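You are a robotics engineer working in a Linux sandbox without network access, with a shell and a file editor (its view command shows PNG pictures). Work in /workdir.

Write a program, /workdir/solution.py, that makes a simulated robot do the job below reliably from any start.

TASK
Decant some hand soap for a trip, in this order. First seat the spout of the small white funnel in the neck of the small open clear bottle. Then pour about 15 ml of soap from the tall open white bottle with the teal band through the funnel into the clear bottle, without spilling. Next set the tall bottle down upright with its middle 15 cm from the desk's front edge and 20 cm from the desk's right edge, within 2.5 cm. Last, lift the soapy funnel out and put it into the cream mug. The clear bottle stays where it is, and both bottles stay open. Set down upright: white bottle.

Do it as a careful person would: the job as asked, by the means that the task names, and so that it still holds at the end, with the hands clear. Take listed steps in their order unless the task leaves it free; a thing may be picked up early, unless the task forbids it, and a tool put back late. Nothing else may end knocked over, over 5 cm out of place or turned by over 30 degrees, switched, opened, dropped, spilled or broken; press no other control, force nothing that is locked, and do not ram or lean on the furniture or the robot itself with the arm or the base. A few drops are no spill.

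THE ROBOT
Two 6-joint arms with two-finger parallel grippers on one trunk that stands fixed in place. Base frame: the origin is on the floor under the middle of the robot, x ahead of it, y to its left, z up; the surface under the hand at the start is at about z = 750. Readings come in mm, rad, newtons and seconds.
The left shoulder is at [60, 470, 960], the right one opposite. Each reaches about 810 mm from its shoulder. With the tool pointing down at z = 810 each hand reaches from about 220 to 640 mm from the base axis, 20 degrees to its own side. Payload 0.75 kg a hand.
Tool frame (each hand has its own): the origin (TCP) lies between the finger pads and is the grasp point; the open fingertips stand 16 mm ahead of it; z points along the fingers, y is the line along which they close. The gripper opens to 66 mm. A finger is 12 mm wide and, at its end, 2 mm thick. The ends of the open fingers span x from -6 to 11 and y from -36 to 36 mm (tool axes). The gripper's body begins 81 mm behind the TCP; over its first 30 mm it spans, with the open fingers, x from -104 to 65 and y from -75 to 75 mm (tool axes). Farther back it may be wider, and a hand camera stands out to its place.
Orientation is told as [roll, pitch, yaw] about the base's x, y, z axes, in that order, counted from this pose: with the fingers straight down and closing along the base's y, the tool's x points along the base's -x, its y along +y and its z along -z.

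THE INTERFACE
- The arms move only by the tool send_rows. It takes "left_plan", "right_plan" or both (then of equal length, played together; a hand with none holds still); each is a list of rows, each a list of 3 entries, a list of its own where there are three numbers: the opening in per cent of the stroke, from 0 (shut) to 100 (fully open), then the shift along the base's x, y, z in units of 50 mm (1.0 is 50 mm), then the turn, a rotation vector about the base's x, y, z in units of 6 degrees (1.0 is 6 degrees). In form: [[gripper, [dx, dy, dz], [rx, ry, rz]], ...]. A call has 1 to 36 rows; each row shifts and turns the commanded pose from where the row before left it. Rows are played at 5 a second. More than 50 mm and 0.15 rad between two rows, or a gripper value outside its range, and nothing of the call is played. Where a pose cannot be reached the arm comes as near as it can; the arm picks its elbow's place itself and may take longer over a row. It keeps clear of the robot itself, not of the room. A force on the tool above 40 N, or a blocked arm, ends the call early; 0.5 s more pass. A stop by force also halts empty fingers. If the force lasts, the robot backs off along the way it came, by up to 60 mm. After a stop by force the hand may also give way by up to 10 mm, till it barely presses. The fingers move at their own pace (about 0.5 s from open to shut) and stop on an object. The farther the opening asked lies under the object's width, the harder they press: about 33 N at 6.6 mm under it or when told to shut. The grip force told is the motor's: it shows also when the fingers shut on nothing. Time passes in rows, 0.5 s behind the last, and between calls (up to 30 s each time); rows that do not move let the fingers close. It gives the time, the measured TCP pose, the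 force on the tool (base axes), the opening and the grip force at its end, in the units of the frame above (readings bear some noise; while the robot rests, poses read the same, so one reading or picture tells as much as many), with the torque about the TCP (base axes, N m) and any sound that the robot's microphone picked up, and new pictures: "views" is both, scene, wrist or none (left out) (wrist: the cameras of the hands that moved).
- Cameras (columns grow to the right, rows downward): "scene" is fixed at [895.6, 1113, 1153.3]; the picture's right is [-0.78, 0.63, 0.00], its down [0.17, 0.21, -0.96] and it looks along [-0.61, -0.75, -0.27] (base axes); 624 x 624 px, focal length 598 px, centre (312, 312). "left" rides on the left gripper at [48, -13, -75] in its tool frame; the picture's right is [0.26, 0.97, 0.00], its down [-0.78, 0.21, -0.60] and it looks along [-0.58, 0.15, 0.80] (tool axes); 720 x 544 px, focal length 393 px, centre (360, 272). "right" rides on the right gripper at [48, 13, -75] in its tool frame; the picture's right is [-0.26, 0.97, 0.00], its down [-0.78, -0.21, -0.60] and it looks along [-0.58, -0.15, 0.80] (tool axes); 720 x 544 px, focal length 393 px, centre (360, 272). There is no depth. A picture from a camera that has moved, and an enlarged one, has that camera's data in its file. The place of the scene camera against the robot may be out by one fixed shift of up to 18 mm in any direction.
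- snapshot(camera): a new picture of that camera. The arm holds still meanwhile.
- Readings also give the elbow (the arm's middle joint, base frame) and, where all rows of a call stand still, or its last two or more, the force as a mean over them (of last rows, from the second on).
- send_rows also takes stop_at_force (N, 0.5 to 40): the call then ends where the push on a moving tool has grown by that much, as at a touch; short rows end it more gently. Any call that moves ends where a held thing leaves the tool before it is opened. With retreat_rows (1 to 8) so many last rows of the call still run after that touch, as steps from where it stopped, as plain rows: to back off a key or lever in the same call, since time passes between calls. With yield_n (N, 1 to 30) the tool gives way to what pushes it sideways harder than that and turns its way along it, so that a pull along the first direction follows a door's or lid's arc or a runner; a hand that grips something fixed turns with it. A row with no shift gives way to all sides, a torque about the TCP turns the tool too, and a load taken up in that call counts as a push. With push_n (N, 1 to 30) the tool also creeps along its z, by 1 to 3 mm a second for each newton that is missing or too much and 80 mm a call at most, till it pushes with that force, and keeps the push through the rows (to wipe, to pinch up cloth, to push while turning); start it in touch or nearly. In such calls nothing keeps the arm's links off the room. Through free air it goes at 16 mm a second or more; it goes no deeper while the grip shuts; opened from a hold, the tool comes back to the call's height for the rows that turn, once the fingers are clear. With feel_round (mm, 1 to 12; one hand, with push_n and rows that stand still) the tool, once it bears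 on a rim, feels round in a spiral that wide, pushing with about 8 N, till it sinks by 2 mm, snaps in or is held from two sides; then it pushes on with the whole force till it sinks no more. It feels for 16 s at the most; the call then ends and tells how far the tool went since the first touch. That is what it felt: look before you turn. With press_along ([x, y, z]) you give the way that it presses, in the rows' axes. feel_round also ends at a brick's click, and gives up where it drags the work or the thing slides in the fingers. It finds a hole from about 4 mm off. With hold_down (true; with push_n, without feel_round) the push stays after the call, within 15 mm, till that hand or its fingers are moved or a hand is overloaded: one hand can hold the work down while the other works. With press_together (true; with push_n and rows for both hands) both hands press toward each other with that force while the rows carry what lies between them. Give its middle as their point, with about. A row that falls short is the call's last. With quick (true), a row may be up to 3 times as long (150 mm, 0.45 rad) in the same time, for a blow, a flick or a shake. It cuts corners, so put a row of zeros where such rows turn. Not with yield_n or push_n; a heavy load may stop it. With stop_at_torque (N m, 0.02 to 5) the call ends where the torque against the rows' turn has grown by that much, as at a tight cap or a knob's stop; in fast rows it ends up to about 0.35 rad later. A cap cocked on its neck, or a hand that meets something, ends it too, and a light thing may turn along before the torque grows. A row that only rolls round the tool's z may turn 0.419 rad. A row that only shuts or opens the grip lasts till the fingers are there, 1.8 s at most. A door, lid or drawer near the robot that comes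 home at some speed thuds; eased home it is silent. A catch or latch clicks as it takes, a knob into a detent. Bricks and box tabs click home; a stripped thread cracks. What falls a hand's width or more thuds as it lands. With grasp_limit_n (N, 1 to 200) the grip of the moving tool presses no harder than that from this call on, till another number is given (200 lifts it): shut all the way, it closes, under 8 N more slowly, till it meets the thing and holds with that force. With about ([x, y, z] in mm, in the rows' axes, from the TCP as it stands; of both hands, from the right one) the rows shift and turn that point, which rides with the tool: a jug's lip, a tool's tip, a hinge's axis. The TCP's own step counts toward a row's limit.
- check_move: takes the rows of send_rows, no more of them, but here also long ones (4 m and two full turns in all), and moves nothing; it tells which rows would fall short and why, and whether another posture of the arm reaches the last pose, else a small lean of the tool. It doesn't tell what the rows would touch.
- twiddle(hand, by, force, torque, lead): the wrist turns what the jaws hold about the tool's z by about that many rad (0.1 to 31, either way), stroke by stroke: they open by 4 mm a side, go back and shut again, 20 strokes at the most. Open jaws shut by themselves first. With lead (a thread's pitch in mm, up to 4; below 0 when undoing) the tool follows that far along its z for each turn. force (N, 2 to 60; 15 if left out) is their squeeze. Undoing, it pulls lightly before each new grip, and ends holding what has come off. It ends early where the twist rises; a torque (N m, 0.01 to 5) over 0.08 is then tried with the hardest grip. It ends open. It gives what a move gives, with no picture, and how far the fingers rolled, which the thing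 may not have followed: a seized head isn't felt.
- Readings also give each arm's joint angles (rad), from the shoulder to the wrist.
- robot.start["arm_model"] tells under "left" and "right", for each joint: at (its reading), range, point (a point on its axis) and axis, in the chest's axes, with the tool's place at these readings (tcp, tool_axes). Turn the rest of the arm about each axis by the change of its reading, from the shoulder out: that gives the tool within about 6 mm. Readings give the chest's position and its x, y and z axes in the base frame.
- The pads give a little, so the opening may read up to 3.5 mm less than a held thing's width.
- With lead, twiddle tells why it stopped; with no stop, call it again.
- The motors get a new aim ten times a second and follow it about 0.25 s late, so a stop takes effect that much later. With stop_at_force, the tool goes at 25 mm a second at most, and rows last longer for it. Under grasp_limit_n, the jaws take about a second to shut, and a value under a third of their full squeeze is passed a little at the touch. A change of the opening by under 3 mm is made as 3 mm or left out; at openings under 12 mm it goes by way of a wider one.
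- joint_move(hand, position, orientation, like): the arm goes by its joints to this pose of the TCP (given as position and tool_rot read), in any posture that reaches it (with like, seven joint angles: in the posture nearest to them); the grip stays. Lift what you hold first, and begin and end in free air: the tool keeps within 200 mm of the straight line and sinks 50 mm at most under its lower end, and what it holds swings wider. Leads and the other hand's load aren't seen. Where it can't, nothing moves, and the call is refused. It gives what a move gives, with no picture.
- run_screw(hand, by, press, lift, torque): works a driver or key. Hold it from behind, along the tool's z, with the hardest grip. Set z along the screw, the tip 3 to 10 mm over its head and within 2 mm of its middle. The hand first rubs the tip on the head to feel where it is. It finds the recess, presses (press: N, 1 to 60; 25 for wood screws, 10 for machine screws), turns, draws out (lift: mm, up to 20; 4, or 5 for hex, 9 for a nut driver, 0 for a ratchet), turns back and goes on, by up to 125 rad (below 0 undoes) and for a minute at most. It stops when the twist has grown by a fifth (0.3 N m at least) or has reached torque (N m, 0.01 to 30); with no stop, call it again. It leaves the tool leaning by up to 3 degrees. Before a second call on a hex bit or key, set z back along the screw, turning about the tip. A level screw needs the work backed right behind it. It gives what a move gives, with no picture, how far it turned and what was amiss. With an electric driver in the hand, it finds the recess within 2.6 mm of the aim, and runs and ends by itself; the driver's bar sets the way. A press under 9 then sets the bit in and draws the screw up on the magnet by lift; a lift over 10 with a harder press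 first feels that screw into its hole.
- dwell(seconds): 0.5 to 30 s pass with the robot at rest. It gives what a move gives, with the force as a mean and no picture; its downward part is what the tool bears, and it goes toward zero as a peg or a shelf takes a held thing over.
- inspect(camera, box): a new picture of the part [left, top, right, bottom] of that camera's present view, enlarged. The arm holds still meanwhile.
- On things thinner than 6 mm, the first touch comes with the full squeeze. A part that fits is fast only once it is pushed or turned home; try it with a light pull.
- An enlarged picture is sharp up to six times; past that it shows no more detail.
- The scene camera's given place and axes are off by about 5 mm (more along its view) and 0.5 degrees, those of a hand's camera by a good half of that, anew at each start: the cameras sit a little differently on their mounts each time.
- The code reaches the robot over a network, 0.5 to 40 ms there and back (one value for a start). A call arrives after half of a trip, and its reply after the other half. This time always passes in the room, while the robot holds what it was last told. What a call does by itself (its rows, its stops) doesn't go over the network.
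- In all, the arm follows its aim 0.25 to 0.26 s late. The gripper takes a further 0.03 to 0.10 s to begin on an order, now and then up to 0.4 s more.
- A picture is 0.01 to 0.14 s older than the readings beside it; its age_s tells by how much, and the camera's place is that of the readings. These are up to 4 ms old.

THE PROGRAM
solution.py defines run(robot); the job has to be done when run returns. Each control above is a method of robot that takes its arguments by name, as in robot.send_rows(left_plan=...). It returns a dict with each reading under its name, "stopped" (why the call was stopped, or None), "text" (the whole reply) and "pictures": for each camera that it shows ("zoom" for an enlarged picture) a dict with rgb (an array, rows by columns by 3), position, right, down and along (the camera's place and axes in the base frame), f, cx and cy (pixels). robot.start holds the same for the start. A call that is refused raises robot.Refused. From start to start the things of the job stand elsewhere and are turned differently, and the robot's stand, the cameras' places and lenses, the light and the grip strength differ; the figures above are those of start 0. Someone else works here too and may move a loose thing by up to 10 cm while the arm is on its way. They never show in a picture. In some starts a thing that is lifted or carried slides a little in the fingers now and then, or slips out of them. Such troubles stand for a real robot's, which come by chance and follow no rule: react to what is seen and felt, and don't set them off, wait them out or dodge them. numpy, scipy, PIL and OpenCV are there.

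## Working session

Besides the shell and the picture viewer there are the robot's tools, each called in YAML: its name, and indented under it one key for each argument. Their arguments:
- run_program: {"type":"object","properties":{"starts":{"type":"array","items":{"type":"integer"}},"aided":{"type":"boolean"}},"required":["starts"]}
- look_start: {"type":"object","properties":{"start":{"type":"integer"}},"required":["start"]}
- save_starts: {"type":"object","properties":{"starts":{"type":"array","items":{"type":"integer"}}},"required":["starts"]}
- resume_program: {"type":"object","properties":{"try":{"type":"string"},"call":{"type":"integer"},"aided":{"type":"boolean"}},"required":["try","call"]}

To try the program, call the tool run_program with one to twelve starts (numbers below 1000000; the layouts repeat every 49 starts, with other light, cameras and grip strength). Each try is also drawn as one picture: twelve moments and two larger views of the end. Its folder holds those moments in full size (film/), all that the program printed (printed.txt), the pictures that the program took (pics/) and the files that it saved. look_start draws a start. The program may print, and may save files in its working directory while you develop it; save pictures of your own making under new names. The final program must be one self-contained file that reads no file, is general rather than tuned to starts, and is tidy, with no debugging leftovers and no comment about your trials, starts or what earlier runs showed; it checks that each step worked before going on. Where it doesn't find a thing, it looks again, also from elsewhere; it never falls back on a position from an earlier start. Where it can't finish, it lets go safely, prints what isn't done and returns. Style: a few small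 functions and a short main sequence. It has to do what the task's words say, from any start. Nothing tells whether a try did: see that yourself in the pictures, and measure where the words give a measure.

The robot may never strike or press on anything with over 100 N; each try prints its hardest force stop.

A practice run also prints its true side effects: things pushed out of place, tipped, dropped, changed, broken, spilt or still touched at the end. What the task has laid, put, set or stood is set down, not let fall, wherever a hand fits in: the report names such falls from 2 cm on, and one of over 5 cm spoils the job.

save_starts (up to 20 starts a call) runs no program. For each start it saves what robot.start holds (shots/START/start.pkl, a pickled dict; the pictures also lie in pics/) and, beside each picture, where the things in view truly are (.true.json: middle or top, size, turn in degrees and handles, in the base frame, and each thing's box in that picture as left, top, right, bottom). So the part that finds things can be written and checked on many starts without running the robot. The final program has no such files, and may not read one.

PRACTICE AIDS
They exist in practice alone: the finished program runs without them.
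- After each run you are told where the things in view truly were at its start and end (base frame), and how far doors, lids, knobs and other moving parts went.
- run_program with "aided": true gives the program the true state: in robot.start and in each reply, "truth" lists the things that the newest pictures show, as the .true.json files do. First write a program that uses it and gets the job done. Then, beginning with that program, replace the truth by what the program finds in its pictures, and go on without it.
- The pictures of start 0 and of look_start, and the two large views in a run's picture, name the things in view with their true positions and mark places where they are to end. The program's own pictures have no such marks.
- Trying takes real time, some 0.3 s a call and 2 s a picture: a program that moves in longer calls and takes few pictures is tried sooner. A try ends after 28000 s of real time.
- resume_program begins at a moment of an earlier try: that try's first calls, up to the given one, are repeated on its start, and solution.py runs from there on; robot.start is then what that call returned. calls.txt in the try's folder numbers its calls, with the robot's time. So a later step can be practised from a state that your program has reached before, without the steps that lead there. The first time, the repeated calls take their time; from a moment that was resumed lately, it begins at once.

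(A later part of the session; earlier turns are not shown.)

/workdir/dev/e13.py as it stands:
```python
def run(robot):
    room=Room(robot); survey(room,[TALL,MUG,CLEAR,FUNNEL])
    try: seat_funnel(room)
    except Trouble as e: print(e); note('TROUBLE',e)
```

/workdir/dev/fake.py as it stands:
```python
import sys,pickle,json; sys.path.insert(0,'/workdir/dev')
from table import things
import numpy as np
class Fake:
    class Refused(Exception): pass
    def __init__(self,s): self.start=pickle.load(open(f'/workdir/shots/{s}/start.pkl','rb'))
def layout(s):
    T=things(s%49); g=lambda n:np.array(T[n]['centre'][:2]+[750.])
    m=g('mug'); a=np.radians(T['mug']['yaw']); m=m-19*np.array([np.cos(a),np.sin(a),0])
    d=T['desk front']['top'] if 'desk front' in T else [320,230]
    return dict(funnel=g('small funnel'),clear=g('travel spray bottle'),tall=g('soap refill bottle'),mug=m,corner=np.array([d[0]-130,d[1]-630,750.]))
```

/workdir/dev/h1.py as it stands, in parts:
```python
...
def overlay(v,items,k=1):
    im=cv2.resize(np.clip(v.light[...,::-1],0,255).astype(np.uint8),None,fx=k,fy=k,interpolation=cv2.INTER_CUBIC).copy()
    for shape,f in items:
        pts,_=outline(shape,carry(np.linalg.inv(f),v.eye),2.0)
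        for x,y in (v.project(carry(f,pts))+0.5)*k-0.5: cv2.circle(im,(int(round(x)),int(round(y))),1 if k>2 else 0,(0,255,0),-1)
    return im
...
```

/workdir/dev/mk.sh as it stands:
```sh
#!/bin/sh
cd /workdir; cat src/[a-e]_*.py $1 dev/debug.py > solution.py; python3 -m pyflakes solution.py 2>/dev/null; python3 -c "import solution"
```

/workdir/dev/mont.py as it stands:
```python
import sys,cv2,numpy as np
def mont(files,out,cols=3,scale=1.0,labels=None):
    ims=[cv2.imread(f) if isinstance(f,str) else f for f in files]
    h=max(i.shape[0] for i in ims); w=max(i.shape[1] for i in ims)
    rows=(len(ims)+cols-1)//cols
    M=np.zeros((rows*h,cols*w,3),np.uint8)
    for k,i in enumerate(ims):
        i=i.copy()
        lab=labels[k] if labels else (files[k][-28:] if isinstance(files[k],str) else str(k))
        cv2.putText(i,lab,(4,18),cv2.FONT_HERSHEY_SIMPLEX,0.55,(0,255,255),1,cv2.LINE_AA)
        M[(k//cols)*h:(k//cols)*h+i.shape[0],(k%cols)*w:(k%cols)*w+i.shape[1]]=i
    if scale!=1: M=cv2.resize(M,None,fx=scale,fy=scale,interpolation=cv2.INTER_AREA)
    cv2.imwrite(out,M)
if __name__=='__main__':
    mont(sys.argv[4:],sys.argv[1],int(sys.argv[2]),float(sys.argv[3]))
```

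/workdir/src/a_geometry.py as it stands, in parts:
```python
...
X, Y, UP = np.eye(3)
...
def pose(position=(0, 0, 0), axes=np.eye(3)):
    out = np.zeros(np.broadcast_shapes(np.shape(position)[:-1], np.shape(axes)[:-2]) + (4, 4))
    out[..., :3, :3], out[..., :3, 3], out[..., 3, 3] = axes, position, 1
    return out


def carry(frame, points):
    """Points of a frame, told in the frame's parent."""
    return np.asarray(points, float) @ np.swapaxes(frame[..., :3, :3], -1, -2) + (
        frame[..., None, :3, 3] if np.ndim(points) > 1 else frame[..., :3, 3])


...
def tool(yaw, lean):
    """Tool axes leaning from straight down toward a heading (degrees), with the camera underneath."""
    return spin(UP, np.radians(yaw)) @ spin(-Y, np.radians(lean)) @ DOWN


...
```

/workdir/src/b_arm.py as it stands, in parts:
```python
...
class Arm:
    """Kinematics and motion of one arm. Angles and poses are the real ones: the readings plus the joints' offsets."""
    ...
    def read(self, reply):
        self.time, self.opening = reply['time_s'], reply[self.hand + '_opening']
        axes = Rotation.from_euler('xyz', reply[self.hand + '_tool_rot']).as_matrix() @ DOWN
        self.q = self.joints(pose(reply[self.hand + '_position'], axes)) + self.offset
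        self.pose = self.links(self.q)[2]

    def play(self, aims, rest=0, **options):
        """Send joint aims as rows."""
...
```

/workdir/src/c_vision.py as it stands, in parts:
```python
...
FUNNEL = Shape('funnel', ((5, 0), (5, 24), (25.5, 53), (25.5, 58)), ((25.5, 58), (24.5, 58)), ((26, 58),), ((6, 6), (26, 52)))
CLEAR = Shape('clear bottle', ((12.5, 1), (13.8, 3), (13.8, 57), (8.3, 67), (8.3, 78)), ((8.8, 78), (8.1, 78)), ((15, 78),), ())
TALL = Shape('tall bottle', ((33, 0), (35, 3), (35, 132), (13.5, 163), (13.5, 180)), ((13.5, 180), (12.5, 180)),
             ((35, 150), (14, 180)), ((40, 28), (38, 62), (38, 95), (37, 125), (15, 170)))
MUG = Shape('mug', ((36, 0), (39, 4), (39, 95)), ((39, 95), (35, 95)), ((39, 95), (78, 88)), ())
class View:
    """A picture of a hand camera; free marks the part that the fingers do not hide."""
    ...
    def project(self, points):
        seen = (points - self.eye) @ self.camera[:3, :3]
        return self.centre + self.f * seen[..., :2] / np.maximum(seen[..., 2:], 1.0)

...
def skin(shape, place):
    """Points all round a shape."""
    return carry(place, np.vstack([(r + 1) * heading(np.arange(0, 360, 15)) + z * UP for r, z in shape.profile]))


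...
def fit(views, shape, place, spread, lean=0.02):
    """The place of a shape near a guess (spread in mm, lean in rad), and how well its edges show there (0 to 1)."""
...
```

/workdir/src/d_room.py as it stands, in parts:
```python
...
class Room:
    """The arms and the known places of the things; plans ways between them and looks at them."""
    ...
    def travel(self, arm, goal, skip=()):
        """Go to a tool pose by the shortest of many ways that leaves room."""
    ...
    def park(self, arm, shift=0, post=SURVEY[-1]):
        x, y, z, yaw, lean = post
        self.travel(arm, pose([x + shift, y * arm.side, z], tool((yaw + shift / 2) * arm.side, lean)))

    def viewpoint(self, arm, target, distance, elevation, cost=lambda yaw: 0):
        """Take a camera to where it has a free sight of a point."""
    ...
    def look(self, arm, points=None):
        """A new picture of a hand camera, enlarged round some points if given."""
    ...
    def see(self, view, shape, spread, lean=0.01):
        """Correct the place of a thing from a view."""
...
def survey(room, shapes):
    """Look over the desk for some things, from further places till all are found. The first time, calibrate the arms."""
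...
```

run_program:
  starts: [3,12,21]
  aided: true

```text
start 3: the program ran to its end; ended at 117 s after 79 calls; force stops 0; side effects: funnel is still touched; picture: runs/026_start3/film.png
truly, at the start (base frame, mm): small funnel middle [432.0, 57.0, 779.0], turned 1.0 degrees; travel spray bottle middle [496.0, -21.0, 789.0], turned 145.0 degrees; soap refill bottle middle [425.0, -87.0, 840.0], turned 92.0 degrees; desk front top [320.0, 280.0, 750.0], turned -90.0 degrees; mug middle [352.0, 178.0, 797.0], turned -112.0 degrees; clear sprayer hood middle [620.0, 1.0, 836.0], turned -90.0 degrees; sprayer button middle [620.0, 1.0, 837.0], slid to -0.0 (shut 0.0, open 4.0); sprayer top middle [620.0, 1.0, 790.0], turned -90.0 degrees; refill cap middle [500.0, -230.0, 759.0], turned -90.0 degrees; crumpled tissue middle [622.0, 319.0, 757.0], its own corners [[555.0, 332.0, 760.0], [608.0, 255.0, 758.0], [688.0, 299.0, 756.0], [653.0, 386.0, 755.0]], 74% lying open
truly, at the end (base frame, mm): small funnel middle [490.0, -22.0, 833.0], turned -91.0 degrees; travel spray bottle middle [492.0, -23.0, 789.0], turned 138.0 degrees; soap refill bottle middle [425.0, -87.0, 840.0], turned 92.0 degrees; desk front top [320.0, 280.0, 750.0], turned -90.0 degrees; mug middle [352.0, 178.0, 797.0], turned -112.0 degrees; clear sprayer hood middle [620.0, 1.0, 836.0], turned -90.0 degrees; sprayer button middle [620.0, 1.0, 837.0], slid to -0.0 (shut 0.0, open 4.0); sprayer top middle [620.0, 1.0, 790.0], turned -90.0 degrees; refill cap middle [500.0, -230.0, 759.0], turned -90.0 degrees; hand soap pump middle [726.0, -186.0, 937.0], slid to -0.0 (shut 0.0, open 13.0); pointed cap middle [727.0, -65.0, 841.0], turned -90.0 degrees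; saline bottle middle [727.0, -65.0, 787.0], turned -90.0 degrees; hand soap bottle collar middle [734.0, -193.0, 836.0], turned -132.0 degrees; round cap middle [733.0, -99.0, 829.0], turned -82.0 degrees; cooling lotion bottle middle [733.0, -99.0, 788.0], turned -82.0 degrees; hand soap bottle middle [734.0, -193.0, 828.0], turned -132.0 degrees
truly, parts that move: sprayer button slides from 0 (shut) to 4 (open) mm: -0 at the start, -0 to -0 on the way, -0 at the end; right desk drawer slides from 0 (shut) to 350 (open) mm: 0 at the start, 0 to 0 on the way, 0 at the end; hand soap pump slides from 0 (shut) to 13 (open) mm: -0 at the start, -0 to -0 on the way, -0 at the end
cannot see the spout over the neck

start 12: the program ran to its end; ended at 146 s after 129 calls; force stops 0; side effects: funnel is still touched; picture: runs/026_start12/film.png
truly, at the start (base frame, mm): small funnel middle [441.0, 48.0, 779.0], turned -56.0 degrees; travel spray bottle middle [522.0, -127.0, 789.0], turned 31.0 degrees; soap refill bottle middle [433.0, -214.0, 840.0], turned -59.0 degrees; desk front top [320.0, 180.0, 750.0], turned -90.0 degrees; mug middle [262.0, 233.0, 797.0], turned -52.0 degrees; refill cap middle [500.0, -330.0, 759.0], turned -90.0 degrees; clear sprayer hood middle [620.0, -99.0, 836.0], turned -90.0 degrees; sprayer button middle [620.0, -99.0, 837.0], slid to -0.0 (shut 0.0, open 4.0); hand soap pump middle [726.0, -286.0, 937.0], slid to -0.0 (shut 0.0, open 13.0); sprayer top middle [620.0, -100.0, 790.0], turned -90.0 degrees
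truly, at the end (base frame, mm): small funnel middle [517.0, -123.0, 861.0], turned -96.0 degrees; travel spray bottle middle [522.0, -127.0, 789.0], turned 30.0 degrees; soap refill bottle middle [433.0, -214.0, 840.0], turned -59.0 degrees; desk front top [320.0, 180.0, 750.0], turned -90.0 degrees; mug middle [262.0, 233.0, 797.0], turned -52.0 degrees; clear sprayer hood middle [620.0, -99.0, 836.0], turned -90.0 degrees; sprayer button middle [620.0, -99.0, 837.0], slid to -0.0 (shut 0.0, open 4.0); sprayer top middle [620.0, -100.0, 790.0], turned -90.0 degrees; pointed cap middle [726.0, -165.0, 841.0], turned -90.0 degrees; round cap middle [733.0, -200.0, 829.0], turned -82.0 degrees; saline bottle middle [726.0, -165.0, 787.0], turned -90.0 degrees; refill cap middle [500.0, -330.0, 759.0], turned -90.0 degrees; cooling lotion bottle middle [733.0, -200.0, 788.0], turned -82.0 degrees; hand soap pump middle [726.0, -286.0, 937.0], slid to -0.0 (shut 0.0, open 13.0); leather pouch middle [753.0, -2.0, 789.0]; hand soap bottle middle [734.0, -293.0, 828.0], turned -132.0 degrees
truly, parts that move: sprayer button slides from 0 (shut) to 4 (open) mm: -0 at the start, -0 to -0 on the way, -0 at the end; hand soap pump slides from 0 (shut) to 13 (open) mm: -0 at the start, -0 to -0 on the way, -0 at the end; right desk drawer slides from 0 (shut) to 350 (open) mm: 0 at the start, 0 to 0 on the way, 0 at the end
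cannot see the spout over the neck

start 21: the program ran to its end; ended at 71 s after 29 calls; force stops 0; side effects: none; picture: runs/026_start21/film.png
truly, at the start (base frame, mm): small funnel middle [476.0, 54.0, 779.0], turned 172.0 degrees; travel spray bottle middle [578.0, -137.0, 789.0], turned -58.0 degrees; soap refill bottle middle [474.0, -216.0, 840.0], turned -88.0 degrees; desk front top [370.0, 180.0, 750.0], turned -90.0 degrees; mug middle [277.0, 203.0, 797.0], turned -90.0 degrees; refill cap middle [550.0, -330.0, 759.0], turned -90.0 degrees; clear sprayer hood middle [670.0, -99.0, 836.0], turned -90.0 degrees; sprayer button middle [670.0, -99.0, 837.0], slid to -0.0 (shut 0.0, open 4.0); hand soap pump middle [776.0, -286.0, 937.0], slid to -0.0 (shut 0.0, open 13.0); sprayer top middle [670.0, -100.0, 790.0], turned -90.0 degrees; hand soap bottle collar middle [784.0, -293.0, 836.0], turned -132.0 degrees; pointed cap middle [776.0, -165.0, 841.0], turned -90.0 degrees; round cap middle [783.0, -200.0, 829.0], turned -82.0 degrees; hand soap bottle middle [784.0, -293.0, 828.0], turned -132.0 degrees
truly, at the end (base frame, mm): small funnel middle [500.0, 111.0, 772.0], turned 164.0 degrees; travel spray bottle middle [578.0, -137.0, 789.0], turned -58.0 degrees; soap refill bottle middle [474.0, -216.0, 840.0], turned -88.0 degrees; desk front top [370.0, 180.0, 750.0], turned -90.0 degrees; mug middle [277.0, 203.0, 797.0], turned -90.0 degrees; clear sprayer hood middle [670.0, -99.0, 836.0], turned -90.0 degrees; sprayer button middle [670.0, -99.0, 837.0], slid to -0.0 (shut 0.0, open 4.0); sprayer top middle [670.0, -100.0, 790.0], turned -90.0 degrees; crumpled tissue middle [672.0, 219.0, 757.0], its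 own corners [[605.0, 232.0, 760.0], [658.0, 155.0, 758.0], [738.0, 199.0, 756.0], [703.0, 286.0, 755.0]], 74% lying open; leather pouch middle [803.0, -2.0, 789.0]; refill cap middle [550.0, -330.0, 759.0], turned -90.0 degrees; pointed cap middle [776.0, -165.0, 841.0], turned -90.0 degrees; saline bottle middle [776.0, -165.0, 787.0], turned -90.0 degrees; USB plug middle [816.0, 146.0, 758.0], turned 82.0 degrees; round cap middle [783.0, -200.0, 829.0], turned -82.0 degrees; cooling lotion bottle middle [783.0, -200.0, 788.0], turned -82.0 degrees
truly, parts that move: sprayer button slides from 0 (shut) to 4 (open) mm: -0 at the start, -0 to -0 on the way, -0 at the end; hand soap pump slides from 0 (shut) to 13 (open) mm: -0 at the start, -0 to -0 on the way, -0 at the end; right desk drawer slides from 0 (shut) to 350 (open) mm: 0 at the start, 0 to 0 on the way, 0 at the end
the funnel is not where it was
```

```bash
cd /workdir; cat runs/026_start3/notes.txt; tail -n +11 runs/026_start21/notes.txt
```

```text
  1       true funnel [432.0, 57.0, 779.0] 0
  1       true clear [496.0, -21.0, 789.0] 0
  1       true tall [425.0, -87.0, 840.0] 0
  1       true mug [352.0, 178.0, 797.0] 0
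 26 calibration 2.00 [ 0.  -0.2 -0.1 -0.6 -0.2  1.3] [ 1.5 -0.  -0.1 -4.5 -0.6  2.5]
 26 corner [ 192. -352.  750.] 0.67
 26 search tall bottle [428. -88. 750.] ax[0. 0.] 0.43
 26 search mug [360. 196. 750.] ax[0. 0.] 0.41
 26 search clear bottle [500. -24. 750.] ax[0. 0.] 0.32
 26 search funnel [436.  56. 750.] ax[0. 0.] 0.55
 26 funnel grip left 20.00 30.00 11.86
 29 see funnel [432.1  55.4 753.4] ax[-1.2 -0.2] 0.61
 31 see funnel [433.2  55.7 754.6] ax[-0.7  0.6] 0.58
 33 see funnel [433.   56.6 753.4] ax[-0.3  0.5] 0.59
 35 see funnel [433.1  56.4 753.4] ax[-0.4  0.5] 0.60
 37       true funnel [433.0, 56.0, 779.0] 1
 38       true funnel [433.0, 55.0, 779.0] 1
 38 shut 50.50 [31.4  0.3 56.7] ax[-49.9  -0.1] z-0.87
 39 held [30.9  0.9 57.3] ax[-49.4  -1.3] z-0.87 0.59
 40       true funnel [432.0, 56.0, 817.0] 1
 41       true funnel [497.0, -26.0, 887.0] 1
 42       true funnel [497.0, -27.0, 887.0] 1
 42 held [31.3  0.9 57. ] ax[-49.7  -1.2] z-0.87 0.60
 43       true funnel [495.0, -25.0, 869.0] 2
 44       true funnel [498.0, -25.0, 871.0] 1
 44 viewpoint right -10.00 30.00 252.00 19.00 30.70
 45       true funnel [498.0, -25.0, 872.0] 1
 46 pair [498.5 -27.7 844.4] ax[-0.2 -2. ] 0.47 [499.5 -23.9 753. ] ax[-3.8  0.4] 0.59
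 46 viewpoint right 90.00 30.00 252.00 19.00 31.13
 47       true funnel [497.0, -25.0, 874.0] 1
 48 pair [499.6 -27.9 846.4] ax[ 0.5 -1.8] 0.57 [497.9 -20.3 748.5] ax[ 0.4 -4.3] 0.54
 48 depth fix -0.28
 49 pair [499.6 -28.3 848.1] ax[ 0.2 -2. ] 0.55 [498.2 -21.1 750.2] ax[ 0.2 -4.4] 0.55
 49 miss [ 1.4 -4.3 21.6] inf
 50       true funnel [497.0, -21.0, 866.0] 1
 51 pair [499.2 -23.3 840.7] ax[ 0.3 -2.2] 0.61 [498.4 -20.9 750.8] ax[ 0.2 -4.5] 0.54
 51 miss [ 1.   0.7 14.1] 16.56
 52       true funnel [495.0, -20.0, 858.0] 1
 53 pair [497.6 -22.6 833.1] ax[ 0.6 -2.1] 0.58 [498.5 -20.9 751.5] ax[ 0.  -4.7] 0.52
 53 miss [-0.6  1.4  6.5] 9.14
 54       true funnel [497.0, -23.0, 861.0] 1
 55 pair [499.6 -25.6 837. ] ax[-0.1 -1.3] 0.58 [498.8 -20.7 751.9] ax[-0.1 -4.9] 0.52
 55 miss [ 1.4 -1.6 10.4] 3
 56       true funnel [495.0, -22.0, 857.0] 1
 57 pair [498.3 -24.3 833.1] ax[-0.4 -1.5] 0.57 [498.8 -20.7 752.5] ax[-0.6 -4.5] 0.51
 57 miss [ 0.1 -0.3  6.5] 5.43
 58       true funnel [495.0, -23.0, 857.0] 1
 58       true clear [496.0, -21.0, 789.0] 1
 59 pair [497.8 -25.4 833.1] ax[-0.7 -0.6] 0.57 [499.  -20.1 752.2] ax[-1.2 -5.7] 0.51
 59 miss [-0.4 -1.4  6.6] 3
 60       true funnel [496.0, -23.0, 857.0] 1
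 60       true clear [496.0, -21.0, 789.0] 0
 61 pair [498.8 -25.  833.6] ax[-1.3 -0.3] 0.57 [498.9 -20.2 752.8] ax[-0.  -5.5] 0.52
 61 miss [ 0.6 -1.   7. ] 3
 62       true funnel [496.0, -22.0, 857.0] 1
 63 pair [498.9 -24.6 833.8] ax[-1.5 -0.2] 0.58 [499.2 -19.7 752.9] ax[-0.3 -5.1] 0.52
 63 miss [ 0.7 -0.6  7.3] 3
 64       true funnel [495.0, -22.0, 857.0] 2
 65 pair [499.  -24.5 834. ] ax[-2.5  1.5] 0.58 [499.3 -19.7 753.2] ax[-0.4 -5.4] 0.52
 65 miss [ 0.8 -0.6  7.4] 3
 66       true funnel [496.0, -22.0, 857.0] 3
 66       true clear [496.0, -21.0, 789.0] 1
 67 pair [499.4 -25.3 834.1] ax[-3.5  3.4] 0.61 [499.2 -20.  753.6] ax[ 0.5 -5.9] 0.50
 67 miss [ 1.2 -1.3  7.6] 3
 68       true funnel [494.0, -22.0, 854.0] 8
 68       true clear [496.0, -23.0, 790.0] 3
 69 pair [500.6 -20.1 830.7] ax[-7.5  4.5] 0.34 [498.7 -27.3 753.1] ax[ 0.  -0.8] 0.36
 69 miss [2.4 3.9 4.1] 3
 70       true funnel [490.0, -20.0, 834.0] 3
 70       true clear [493.0, -21.0, 790.0] 4
 71 pair [493.8 -22.8 811.7] ax[-2.   3.5] 0.55 [496.7 -20.1 754.7] ax[-2.6 -3.6] 0.39
 71 miss [ -4.4   1.1 -14.9] 3
 72       true funnel [492.0, -23.0, 833.0] 3
 72       true clear [493.0, -23.0, 789.0] 1
 73 pair [495.7 -26.1 811. ] ax[-2.6  2.1] 0.54 [497.1 -26.6 751.5] ax[-2.   0.5] 0.36
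 73 miss [ -2.5  -2.1 -15.5] -22.86
 74       true funnel [493.0, -24.0, 832.0] 2
 74       true clear [493.0, -24.0, 789.0] 1
 75 pair [496.2 -27.6 811.4] ax[-1.9  0.6] 0.55 [497.4 -22.6 754.7] ax[-1.7 -5.7] 0.50
 75 miss [ -2.   -3.6 -15.1] -23.53
 76       true funnel [493.0, -25.0, 832.0] 1
 76       true clear [494.0, -24.0, 789.0] 1
 77 pair [496.7 -28.6 811.8] ax[-1.5  0. ] 0.55 [496.7 -27.3 750.6] ax[0.  0.2] 0.36
 77 miss [ -1.5  -4.6 -14.8] -23.13
 78       true funnel [490.0, -22.0, 833.0] 3
 78       true clear [492.0, -23.0, 789.0] 2
 79 pair [486.1 -25.4 786.4] ax[0.8 3. ] 0.15 [496.2 -26.5 756.1] ax[-3.3 -0.3] 0.39
 79 TROUBLE cannot see the spout over the neck
 26 funnel grip right 50.00 30.00 21.65
 28       true funnel [497.0, 103.0, 781.0] 66
 29       true funnel [500.0, 111.0, 778.0] 57
 29 see funnel [488.2  65.3 759.3] ax[-0.7 -0.7] 0.12
 29 TROUBLE the funnel is not where it was
```

```bash
cd /workdir; sed -n 50,58p runs/026_start3/calls.txt | cut -c1-260; cat > dev/lg.py <<'E'
exec(open('/workdir/dev/h1.py').read().split("def calibrated")[0])
def load(run,raw=False):
    s=int(run.split('start')[1].strip('/')); log=pickle.load(open(f'runs/{run}/log.pkl','rb'))
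    rb=Fake(s%49); arms=[Arm(rb,'left'),Arm(rb,'right')]; V=[]
    for a in arms:
        l=[l for l in log if l['hand']==a.hand][0 if raw else -1]; a.offset=l['offset']; a.mount=l['mount']
    for l in log:
        a=arms[l['hand']=='right']; a.q=l['q']+a.offset; a.opening=l['opening']
        v=View(dict(l['pic'],rgb=cv2.imdecode(l['pic']['rgb'],1)),a); v.call=l['call']; v.l=l; V.append(v)
    return s,arms,V
E
cat > dev/k1.py <<'E'
exec(open('/workdir/dev/lg.py').read())
s,arms,V=load('026_start3'); ims=[]
for v in V:
    if v.call in (46,48,53):
        c,sc=fit([v],CLEAR,pose([500,-24,750]),5); print(c[:3,3],v.f,v.light.shape)
        if v.call!=53: ims.append(overlay(v,[],1))
        ims.append(overlay(v,[(CLEAR,c)],1))
mont(ims,'dev/m.png',5,1)
E
python3 dev/k1.py
```

```text
50 99.5 s send_rows
51 99.5 s inspect
52 100.6 s send_rows
53 100.6 s inspect
54 101.7 s send_rows
55 101.8 s inspect
56 102.8 s send_rows
57 102.8 s inspect
58 104.0 s send_rows
[499.5 -23.9 753. ] 732.6 (544, 720, 3)
[497.9 -20.3 748.5] 710.7 (544, 720, 3)
[498.6 -20.8 751.4] 758.5 (544, 720, 3)
```

View /workdir/dev/m.png

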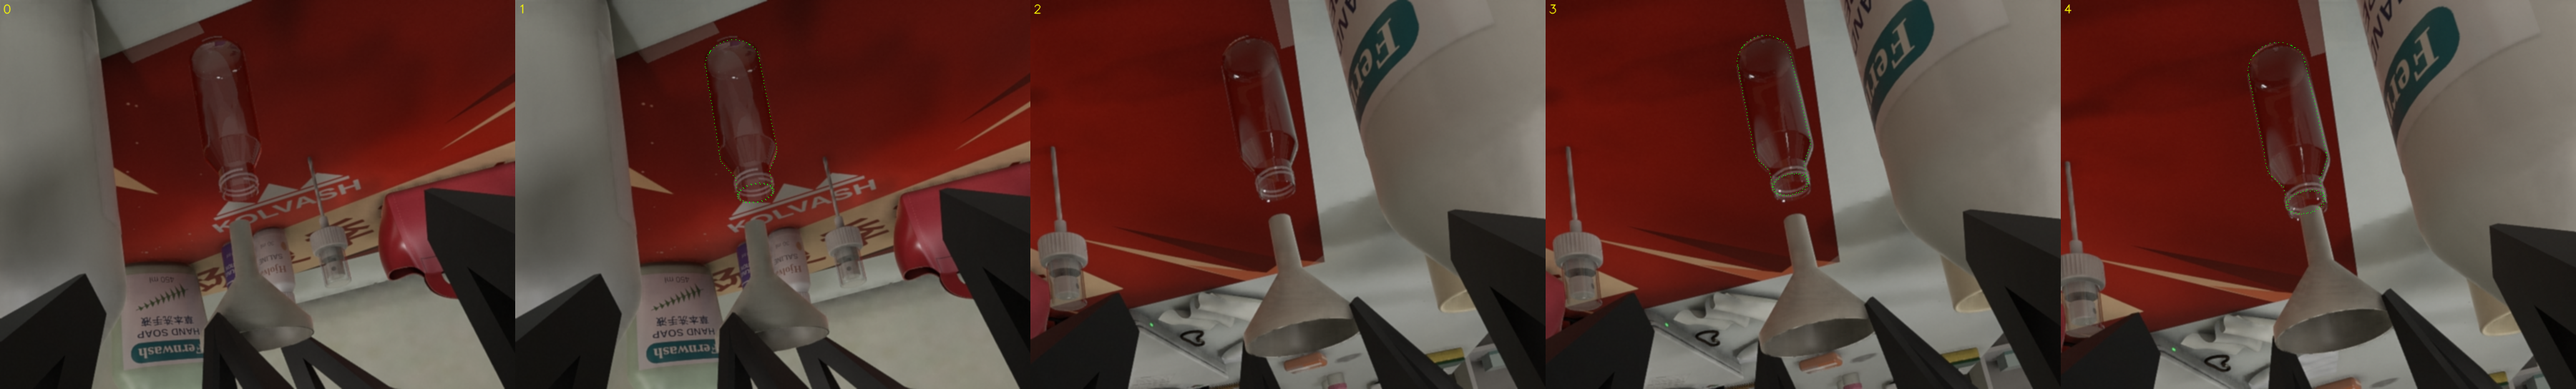

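```bash
cd /workdir; cat > dev/k1.py <<'E'
exec(open('/workdir/dev/lg.py').read())
ims=[]
def crop(v,c,items,k=4):
    x,y=(v.project(carry(c,45*UP))*k).astype(int); im=overlay(v,items,k); im=np.pad(im,((500,500),(500,500),(0,0)))[y+500-420:y+500+420,x+500-200:x+500+200]
    return (255*np.clip(im/170.,0,1)**.75).astype(np.uint8)
for run,P in (('026_start3',[500,-24,750]),('026_start12',[524,-127,750])):
  s,arms,V=load(run)
  for v in [v for v in V if v.f>400][:2]:
        c,sc=fit([v],CLEAR,pose(P),5); print(c[:3,3],v.f,v.light.shape)
        ims.append(crop(v,c,[])); ims.append(crop(v,c,[(CLEAR,c)]))
mont(ims,'dev/m.png',4,1)
E
python3 dev/k1.py; grep -v true runs/026_start12/notes.txt | head -32
```

```text
[499.5 -23.9 753. ] 732.6 (544, 720, 3)
[497.9 -20.3 748.5] 710.7 (544, 720, 3)
[ 521.7 -128.3  751.3] 606.0 (544, 720, 3)
[ 521.8 -127.4  750.4] 832.3 (544, 720, 3)
 26 calibration 1.50 [ 0.9 -0.  -0.  -2.9  0.  -0.8] [ 0.5 -0.  -0.  -1.6  0.4  0.6]
 26 corner [ 208. -452.  750.] 0.58
 26 search tall bottle [ 432. -216.  750.] ax[0. 0.] 0.55
 26 search mug [248. 248. 750.] ax[0. 0.] 0.40
 26 search clear bottle [ 520. -128.  750.] ax[0. 0.] 0.30
 26 search funnel [440.  48. 750.] ax[0. 0.] 0.49
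 26 funnel grip left 0.00 65.00 25.00
 29 see funnel [440.7  49.3 749.9] ax[ 0.5 -0.1] 0.63
 32 see funnel [440.1  49.6 750.7] ax[0.2 0.5] 0.61
 34 see funnel [440.9  49.8 750.8] ax[-1.6  0.3] 0.72
 36 see funnel [439.5  49.5 750.1] ax[-0.2  0.1] 0.39
 39 shut 50.70 [53.9 -0.4 31.3] ax[-90.8   0.3] z-0.42
 40 held [53.9  0.8 33.8] ax[-90.6  -2.3] z-0.42 0.41
 43 held [53.9  0.8 34. ] ax[-90.6  -1.9] z-0.42 0.40
 46 viewpoint right 110.00 35.00 210.00 19.00 26.89
 48 pair [ 518.2 -131.   843.7] ax[ 0.5 -1. ] 0.59 [ 521.7 -128.6  751.5] ax[ 0.1 -1. ] 0.51
 48 viewpoint right 20.00 30.00 304.50 19.00 29.38
 50 pair [ 514.8 -130.3  842.8] ax[ 0.2 -1.2] 0.44 [ 521.8 -127.4  750.4] ax[-2.  -0.8] 0.54
 50 depth fix -2.15
 51 pair [ 515.4 -131.1  842. ] ax[ 0.8 -1.4] 0.41 [ 520.8 -128.8  750.6] ax[-2.2 -0.7] 0.54
 51 miss [-3.  -2.5 12.5] inf
 53 pair [ 518.3 -129.8  837.7] ax[ 1.  -1.1] 0.39 [ 521.5 -129.3  750. ] ax[-1.8 -0.8] 0.54
 53 miss [-0.1 -1.2  8.2] 7.54
 55 pair [ 518.5 -128.9  832.1] ax[ 0.  -1.1] 0.39 [ 521.3 -129.9  749.7] ax[-1.6 -0.7] 0.50
 55 miss [ 0.1 -0.3  2.6] 3.22
 57 pair [ 518.9 -129.1  829.1] ax[ 0.9 -1.4] 0.39 [ 521.1 -130.4  749.6] ax[-2.1 -0.7] 0.50
 57 miss [ 0.5 -0.6 -0.4] -0.36
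 59 pair [ 519.3 -129.6  827.4] ax[ 0.7 -1. ] 0.36 [ 521.3 -130.7  749.2] ax[-1.4 -0.7] 0.51
 59 miss [ 0.9 -1.1 -2.1] -3.43
 61 pair [ 518.7 -129.3  827.3] ax[ 0.9 -0.9] 0.38 [ 520.9 -131.2  749.1] ax[-1.7  0.4] 0.49
 61 miss [ 0.3 -0.7 -2.2] -5.05
 63 pair [ 519.1 -128.5  826.6] ax[ 0.7 -0.2] 0.38 [ 520.7 -131.5  748.8] ax[-1.5  1.4] 0.49
```

View /workdir/dev/m.png

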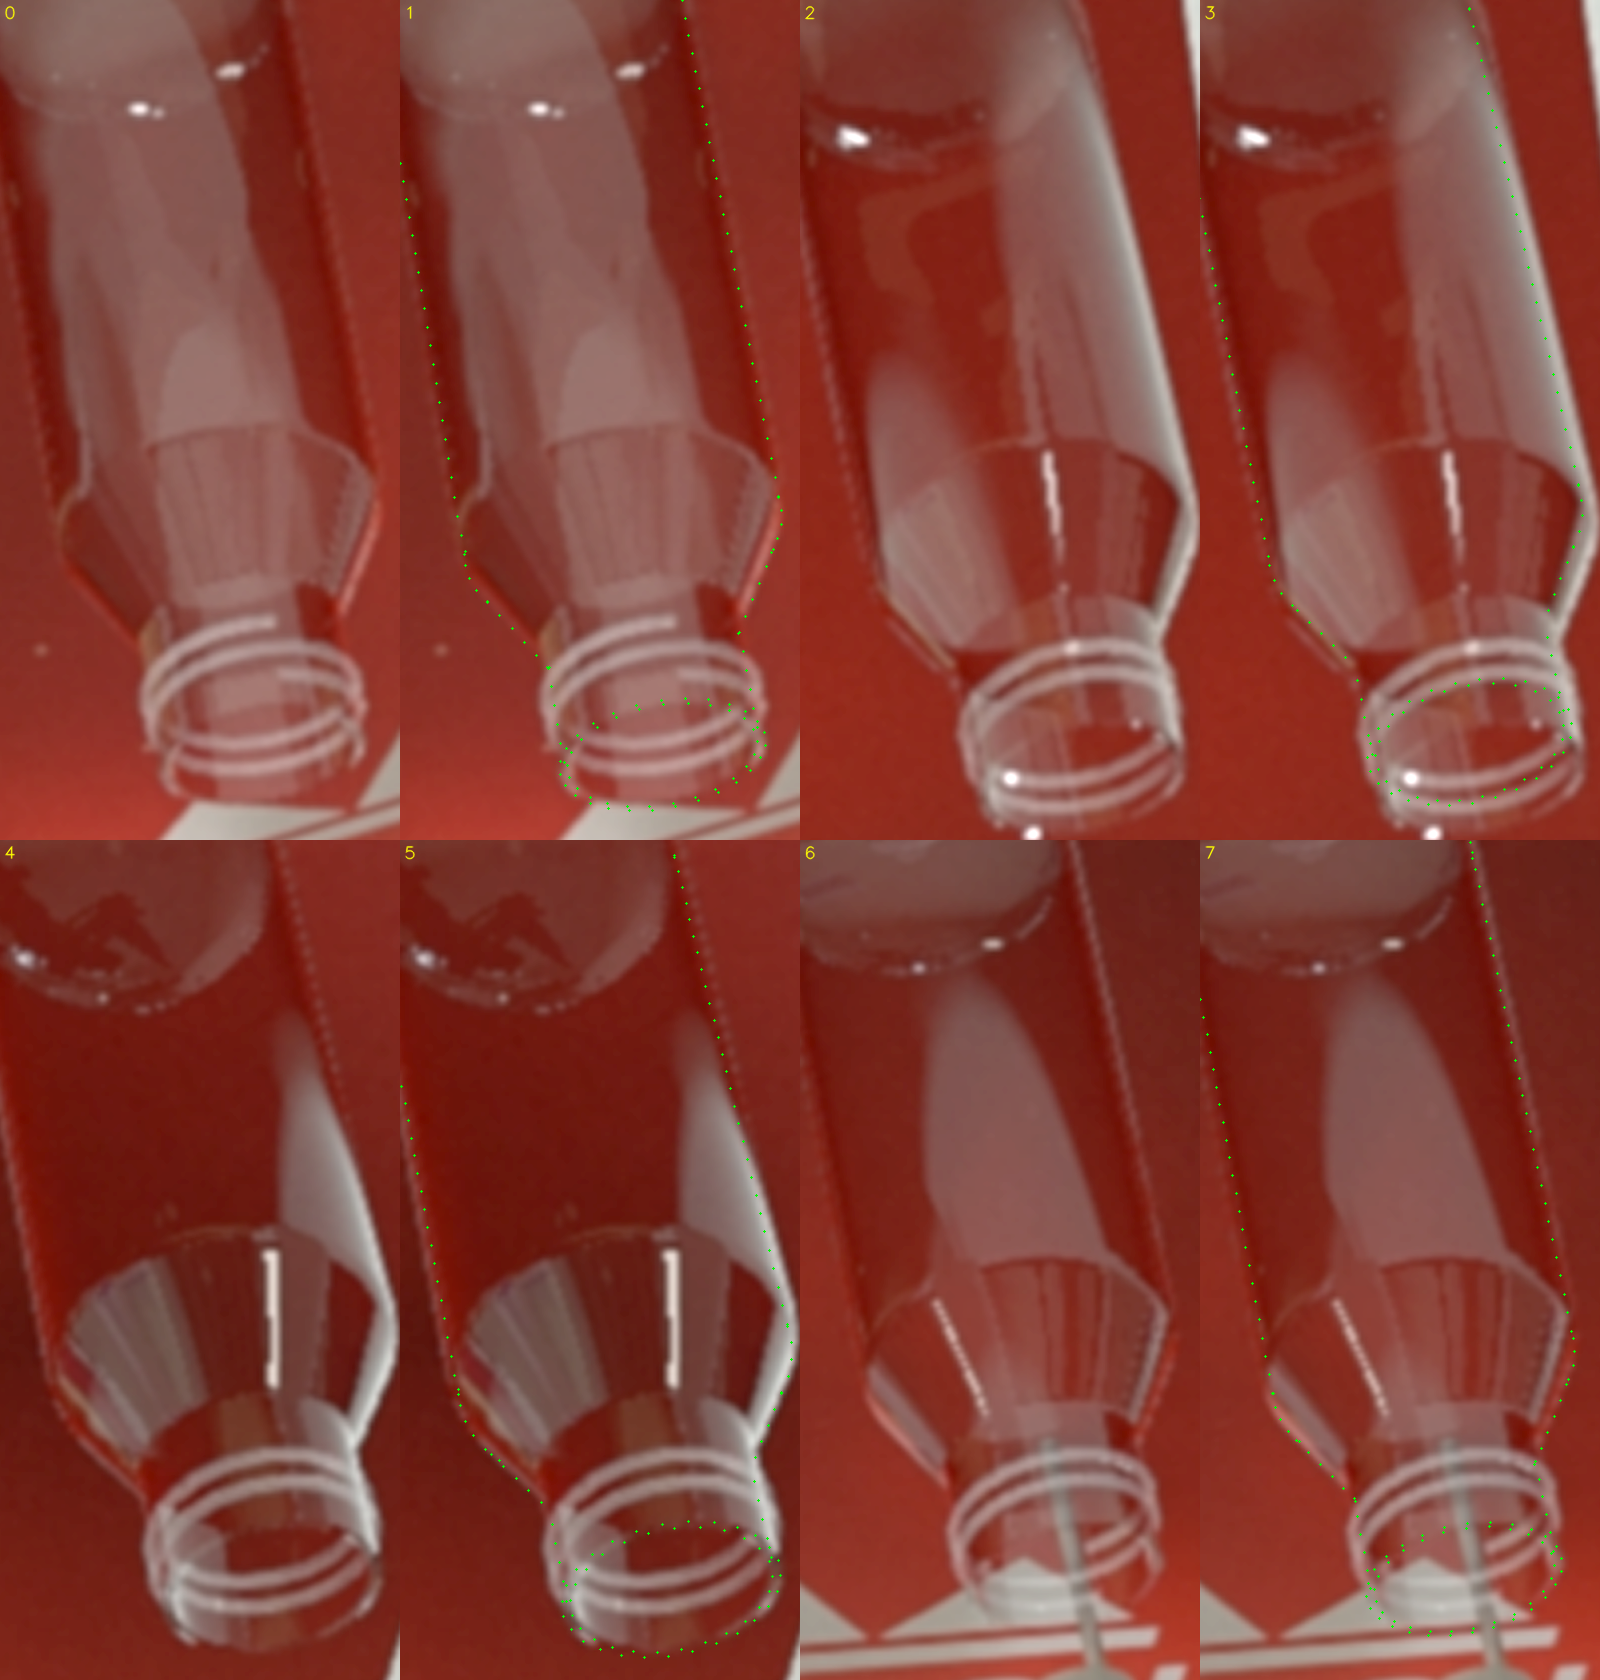

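```bash
cd /workdir; cat > dev/e14.py <<'E'
def run(robot):
    room=Room(robot); survey(room,[TALL,MUG,CLEAR,FUNNEL]); D=[]
    for shape,arm,el in ((CLEAR,room.right,30),(FUNNEL,room.left,35),(MUG,room.left,50),(TALL,room.right,30)):
        y=999
        for k in range(2):
            y=room.viewpoint(arm,carry(room.places[shape],UP*shape.profile[-1][1]*.6),300 if shape is TALL else 220,el,lambda yaw: 60*np.cos(np.radians(yaw-y))**4*k)
            room.see(room.look(arm,skin(shape,room.places[shape])),shape,5)
        room.park(arm)
    for arm,g in ((room.left,pose([490,-30,1010],tool(-45,45))),(room.left,pose([420,130,990],tool(-45,25))),(room.right,pose([450,-80,1020],tool(15,85)))):
        room.travel(arm,g); base=arm.aim.copy(); sc=np.array([.25,1,.5,.4,.4,.4])
        for a in np.r_[0:31:3,30:-31:-3,-30:31:3]:
            arm.play([base+sc*a/1000]); D.append((arm.aim.copy(),arm.q.copy()))
        room.park(arm)
    pickle.dump(D,open('play.pkl','wb'))
E
dev/mk.sh dev/e14.py
```

```text
(no output)
```

run_program:
  starts: [3,20]
  aided: true

```text
start 3: the program crashed; ended at 86 s after 33 calls; force stops 0; side effects: none; picture: runs/027_start3/film.png
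truly, at the start (base frame, mm): small funnel middle [432.0, 57.0, 779.0], turned 1.0 degrees; travel spray bottle middle [496.0, -21.0, 789.0], turned 145.0 degrees; soap refill bottle middle [425.0, -87.0, 840.0], turned 92.0 degrees; desk front top [320.0, 280.0, 750.0], turned -90.0 degrees; mug middle [352.0, 178.0, 797.0], turned -112.0 degrees; clear sprayer hood middle [620.0, 1.0, 836.0], turned -90.0 degrees; sprayer button middle [620.0, 1.0, 837.0], slid to -0.0 (shut 0.0, open 4.0); sprayer top middle [620.0, 1.0, 790.0], turned -90.0 degrees; refill cap middle [500.0, -230.0, 759.0], turned -90.0 degrees; crumpled tissue middle [622.0, 319.0, 757.0], its own corners [[555.0, 332.0, 760.0], [608.0, 255.0, 758.0], [688.0, 299.0, 756.0], [653.0, 386.0, 755.0]], 74% lying open
truly, at the end (base frame, mm): small funnel middle [338.0, 48.0, 765.0], turned -40.0 degrees; travel spray bottle middle [496.0, -21.0, 789.0], turned 145.0 degrees; soap refill bottle middle [425.0, -87.0, 840.0], turned 92.0 degrees; desk front top [320.0, 280.0, 750.0], turned -90.0 degrees; mug middle [352.0, 178.0, 797.0], turned -112.0 degrees; right desk drawer middle [390.0, -3.0, 649.0], slid to 0.0 (shut 0.0, open 350.0); clear sprayer hood middle [620.0, 1.0, 836.0], turned -90.0 degrees; sprayer button middle [620.0, 1.0, 837.0], slid to -0.0 (shut 0.0, open 4.0); sprayer top middle [620.0, 1.0, 790.0], turned -90.0 degrees; refill cap middle [500.0, -230.0, 759.0], turned -90.0 degrees; crumpled tissue middle [622.0, 319.0, 757.0], its own corners [[555.0, 332.0, 760.0], [608.0, 255.0, 758.0], [688.0, 299.0, 756.0], [653.0, 386.0, 755.0]], 74% lying open; pointed cap middle [727.0, -65.0, 841.0], turned -90.0 degrees; saline bottle middle [727.0, -65.0, 787.0], turned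 -90.0 degrees; leather pouch middle [753.0, 98.0, 789.0]
truly, parts that move: sprayer button slides from 0 (shut) to 4 (open) mm: -0 at the start, -0 to -0 on the way, -0 at the end; right desk drawer slides from 0 (shut) to 350 (open) mm: 0 at the start, 0 to 0 on the way, 0 at the end; hand soap pump slides from 0 (shut) to 13 (open) mm: -0 at the start, -0 to -0 on the way, -0 at the end
Traceback (most recent call last):
  File "solution.py", line 803, in run
    try: _run(Spy(robot))
         ~~~~^^^^^^^^^^^^
  File "solution.py", line 763, in run
    room.see(room.look(arm,skin(shape,room.places[shape])),shape,5)
    ~~~~~~~~^^^^^^^^^^^^^^^^^^^^^^^^^^^^^^^^^^^^^^^^^^^^^^^^^^^^^^^
  File "solution.py", line 568, in see
    raise Trouble(f'the {shape.name} is not where it was')
<run_path>.Trouble: the funnel is not where it was

start 20: the program ran to its end; ended at 268 s after 212 calls; force stops 0; side effects: none; picture: runs/027_start20/film.png
truly, at the start (base frame, mm): small funnel middle [262.0, 74.0, 779.0], turned -82.0 degrees; travel spray bottle middle [447.0, -9.0, 789.0], turned -26.0 degrees; soap refill bottle middle [366.0, -166.0, 840.0], turned 113.0 degrees; desk front top [270.0, 230.0, 750.0], turned -90.0 degrees; mug middle [314.0, 237.0, 797.0], turned 78.0 degrees; clear sprayer hood middle [570.0, -49.0, 836.0], turned -90.0 degrees; sprayer button middle [570.0, -49.0, 837.0], slid to -0.0 (shut 0.0, open 4.0); refill cap middle [450.0, -280.0, 759.0], turned -90.0 degrees; sprayer top middle [570.0, -50.0, 790.0], turned -90.0 degrees; hand soap pump middle [676.0, -236.0, 937.0], slid to -0.0 (shut 0.0, open 13.0)
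truly, at the end (base frame, mm): small funnel middle [262.0, 74.0, 779.0], turned -82.0 degrees; travel spray bottle middle [447.0, -9.0, 789.0], turned -26.0 degrees; soap refill bottle middle [366.0, -166.0, 840.0], turned 113.0 degrees; desk front top [270.0, 230.0, 750.0], turned -90.0 degrees; mug middle [314.0, 237.0, 797.0], turned 78.0 degrees; refill cap middle [450.0, -280.0, 759.0], turned -90.0 degrees
truly, parts that move: sprayer button slides from 0 (shut) to 4 (open) mm: -0 at the start, -0 to -0 on the way, -0 at the end; hand soap pump slides from 0 (shut) to 13 (open) mm: -0 at the start, -0 to -0 on the way, -0 at the end
```

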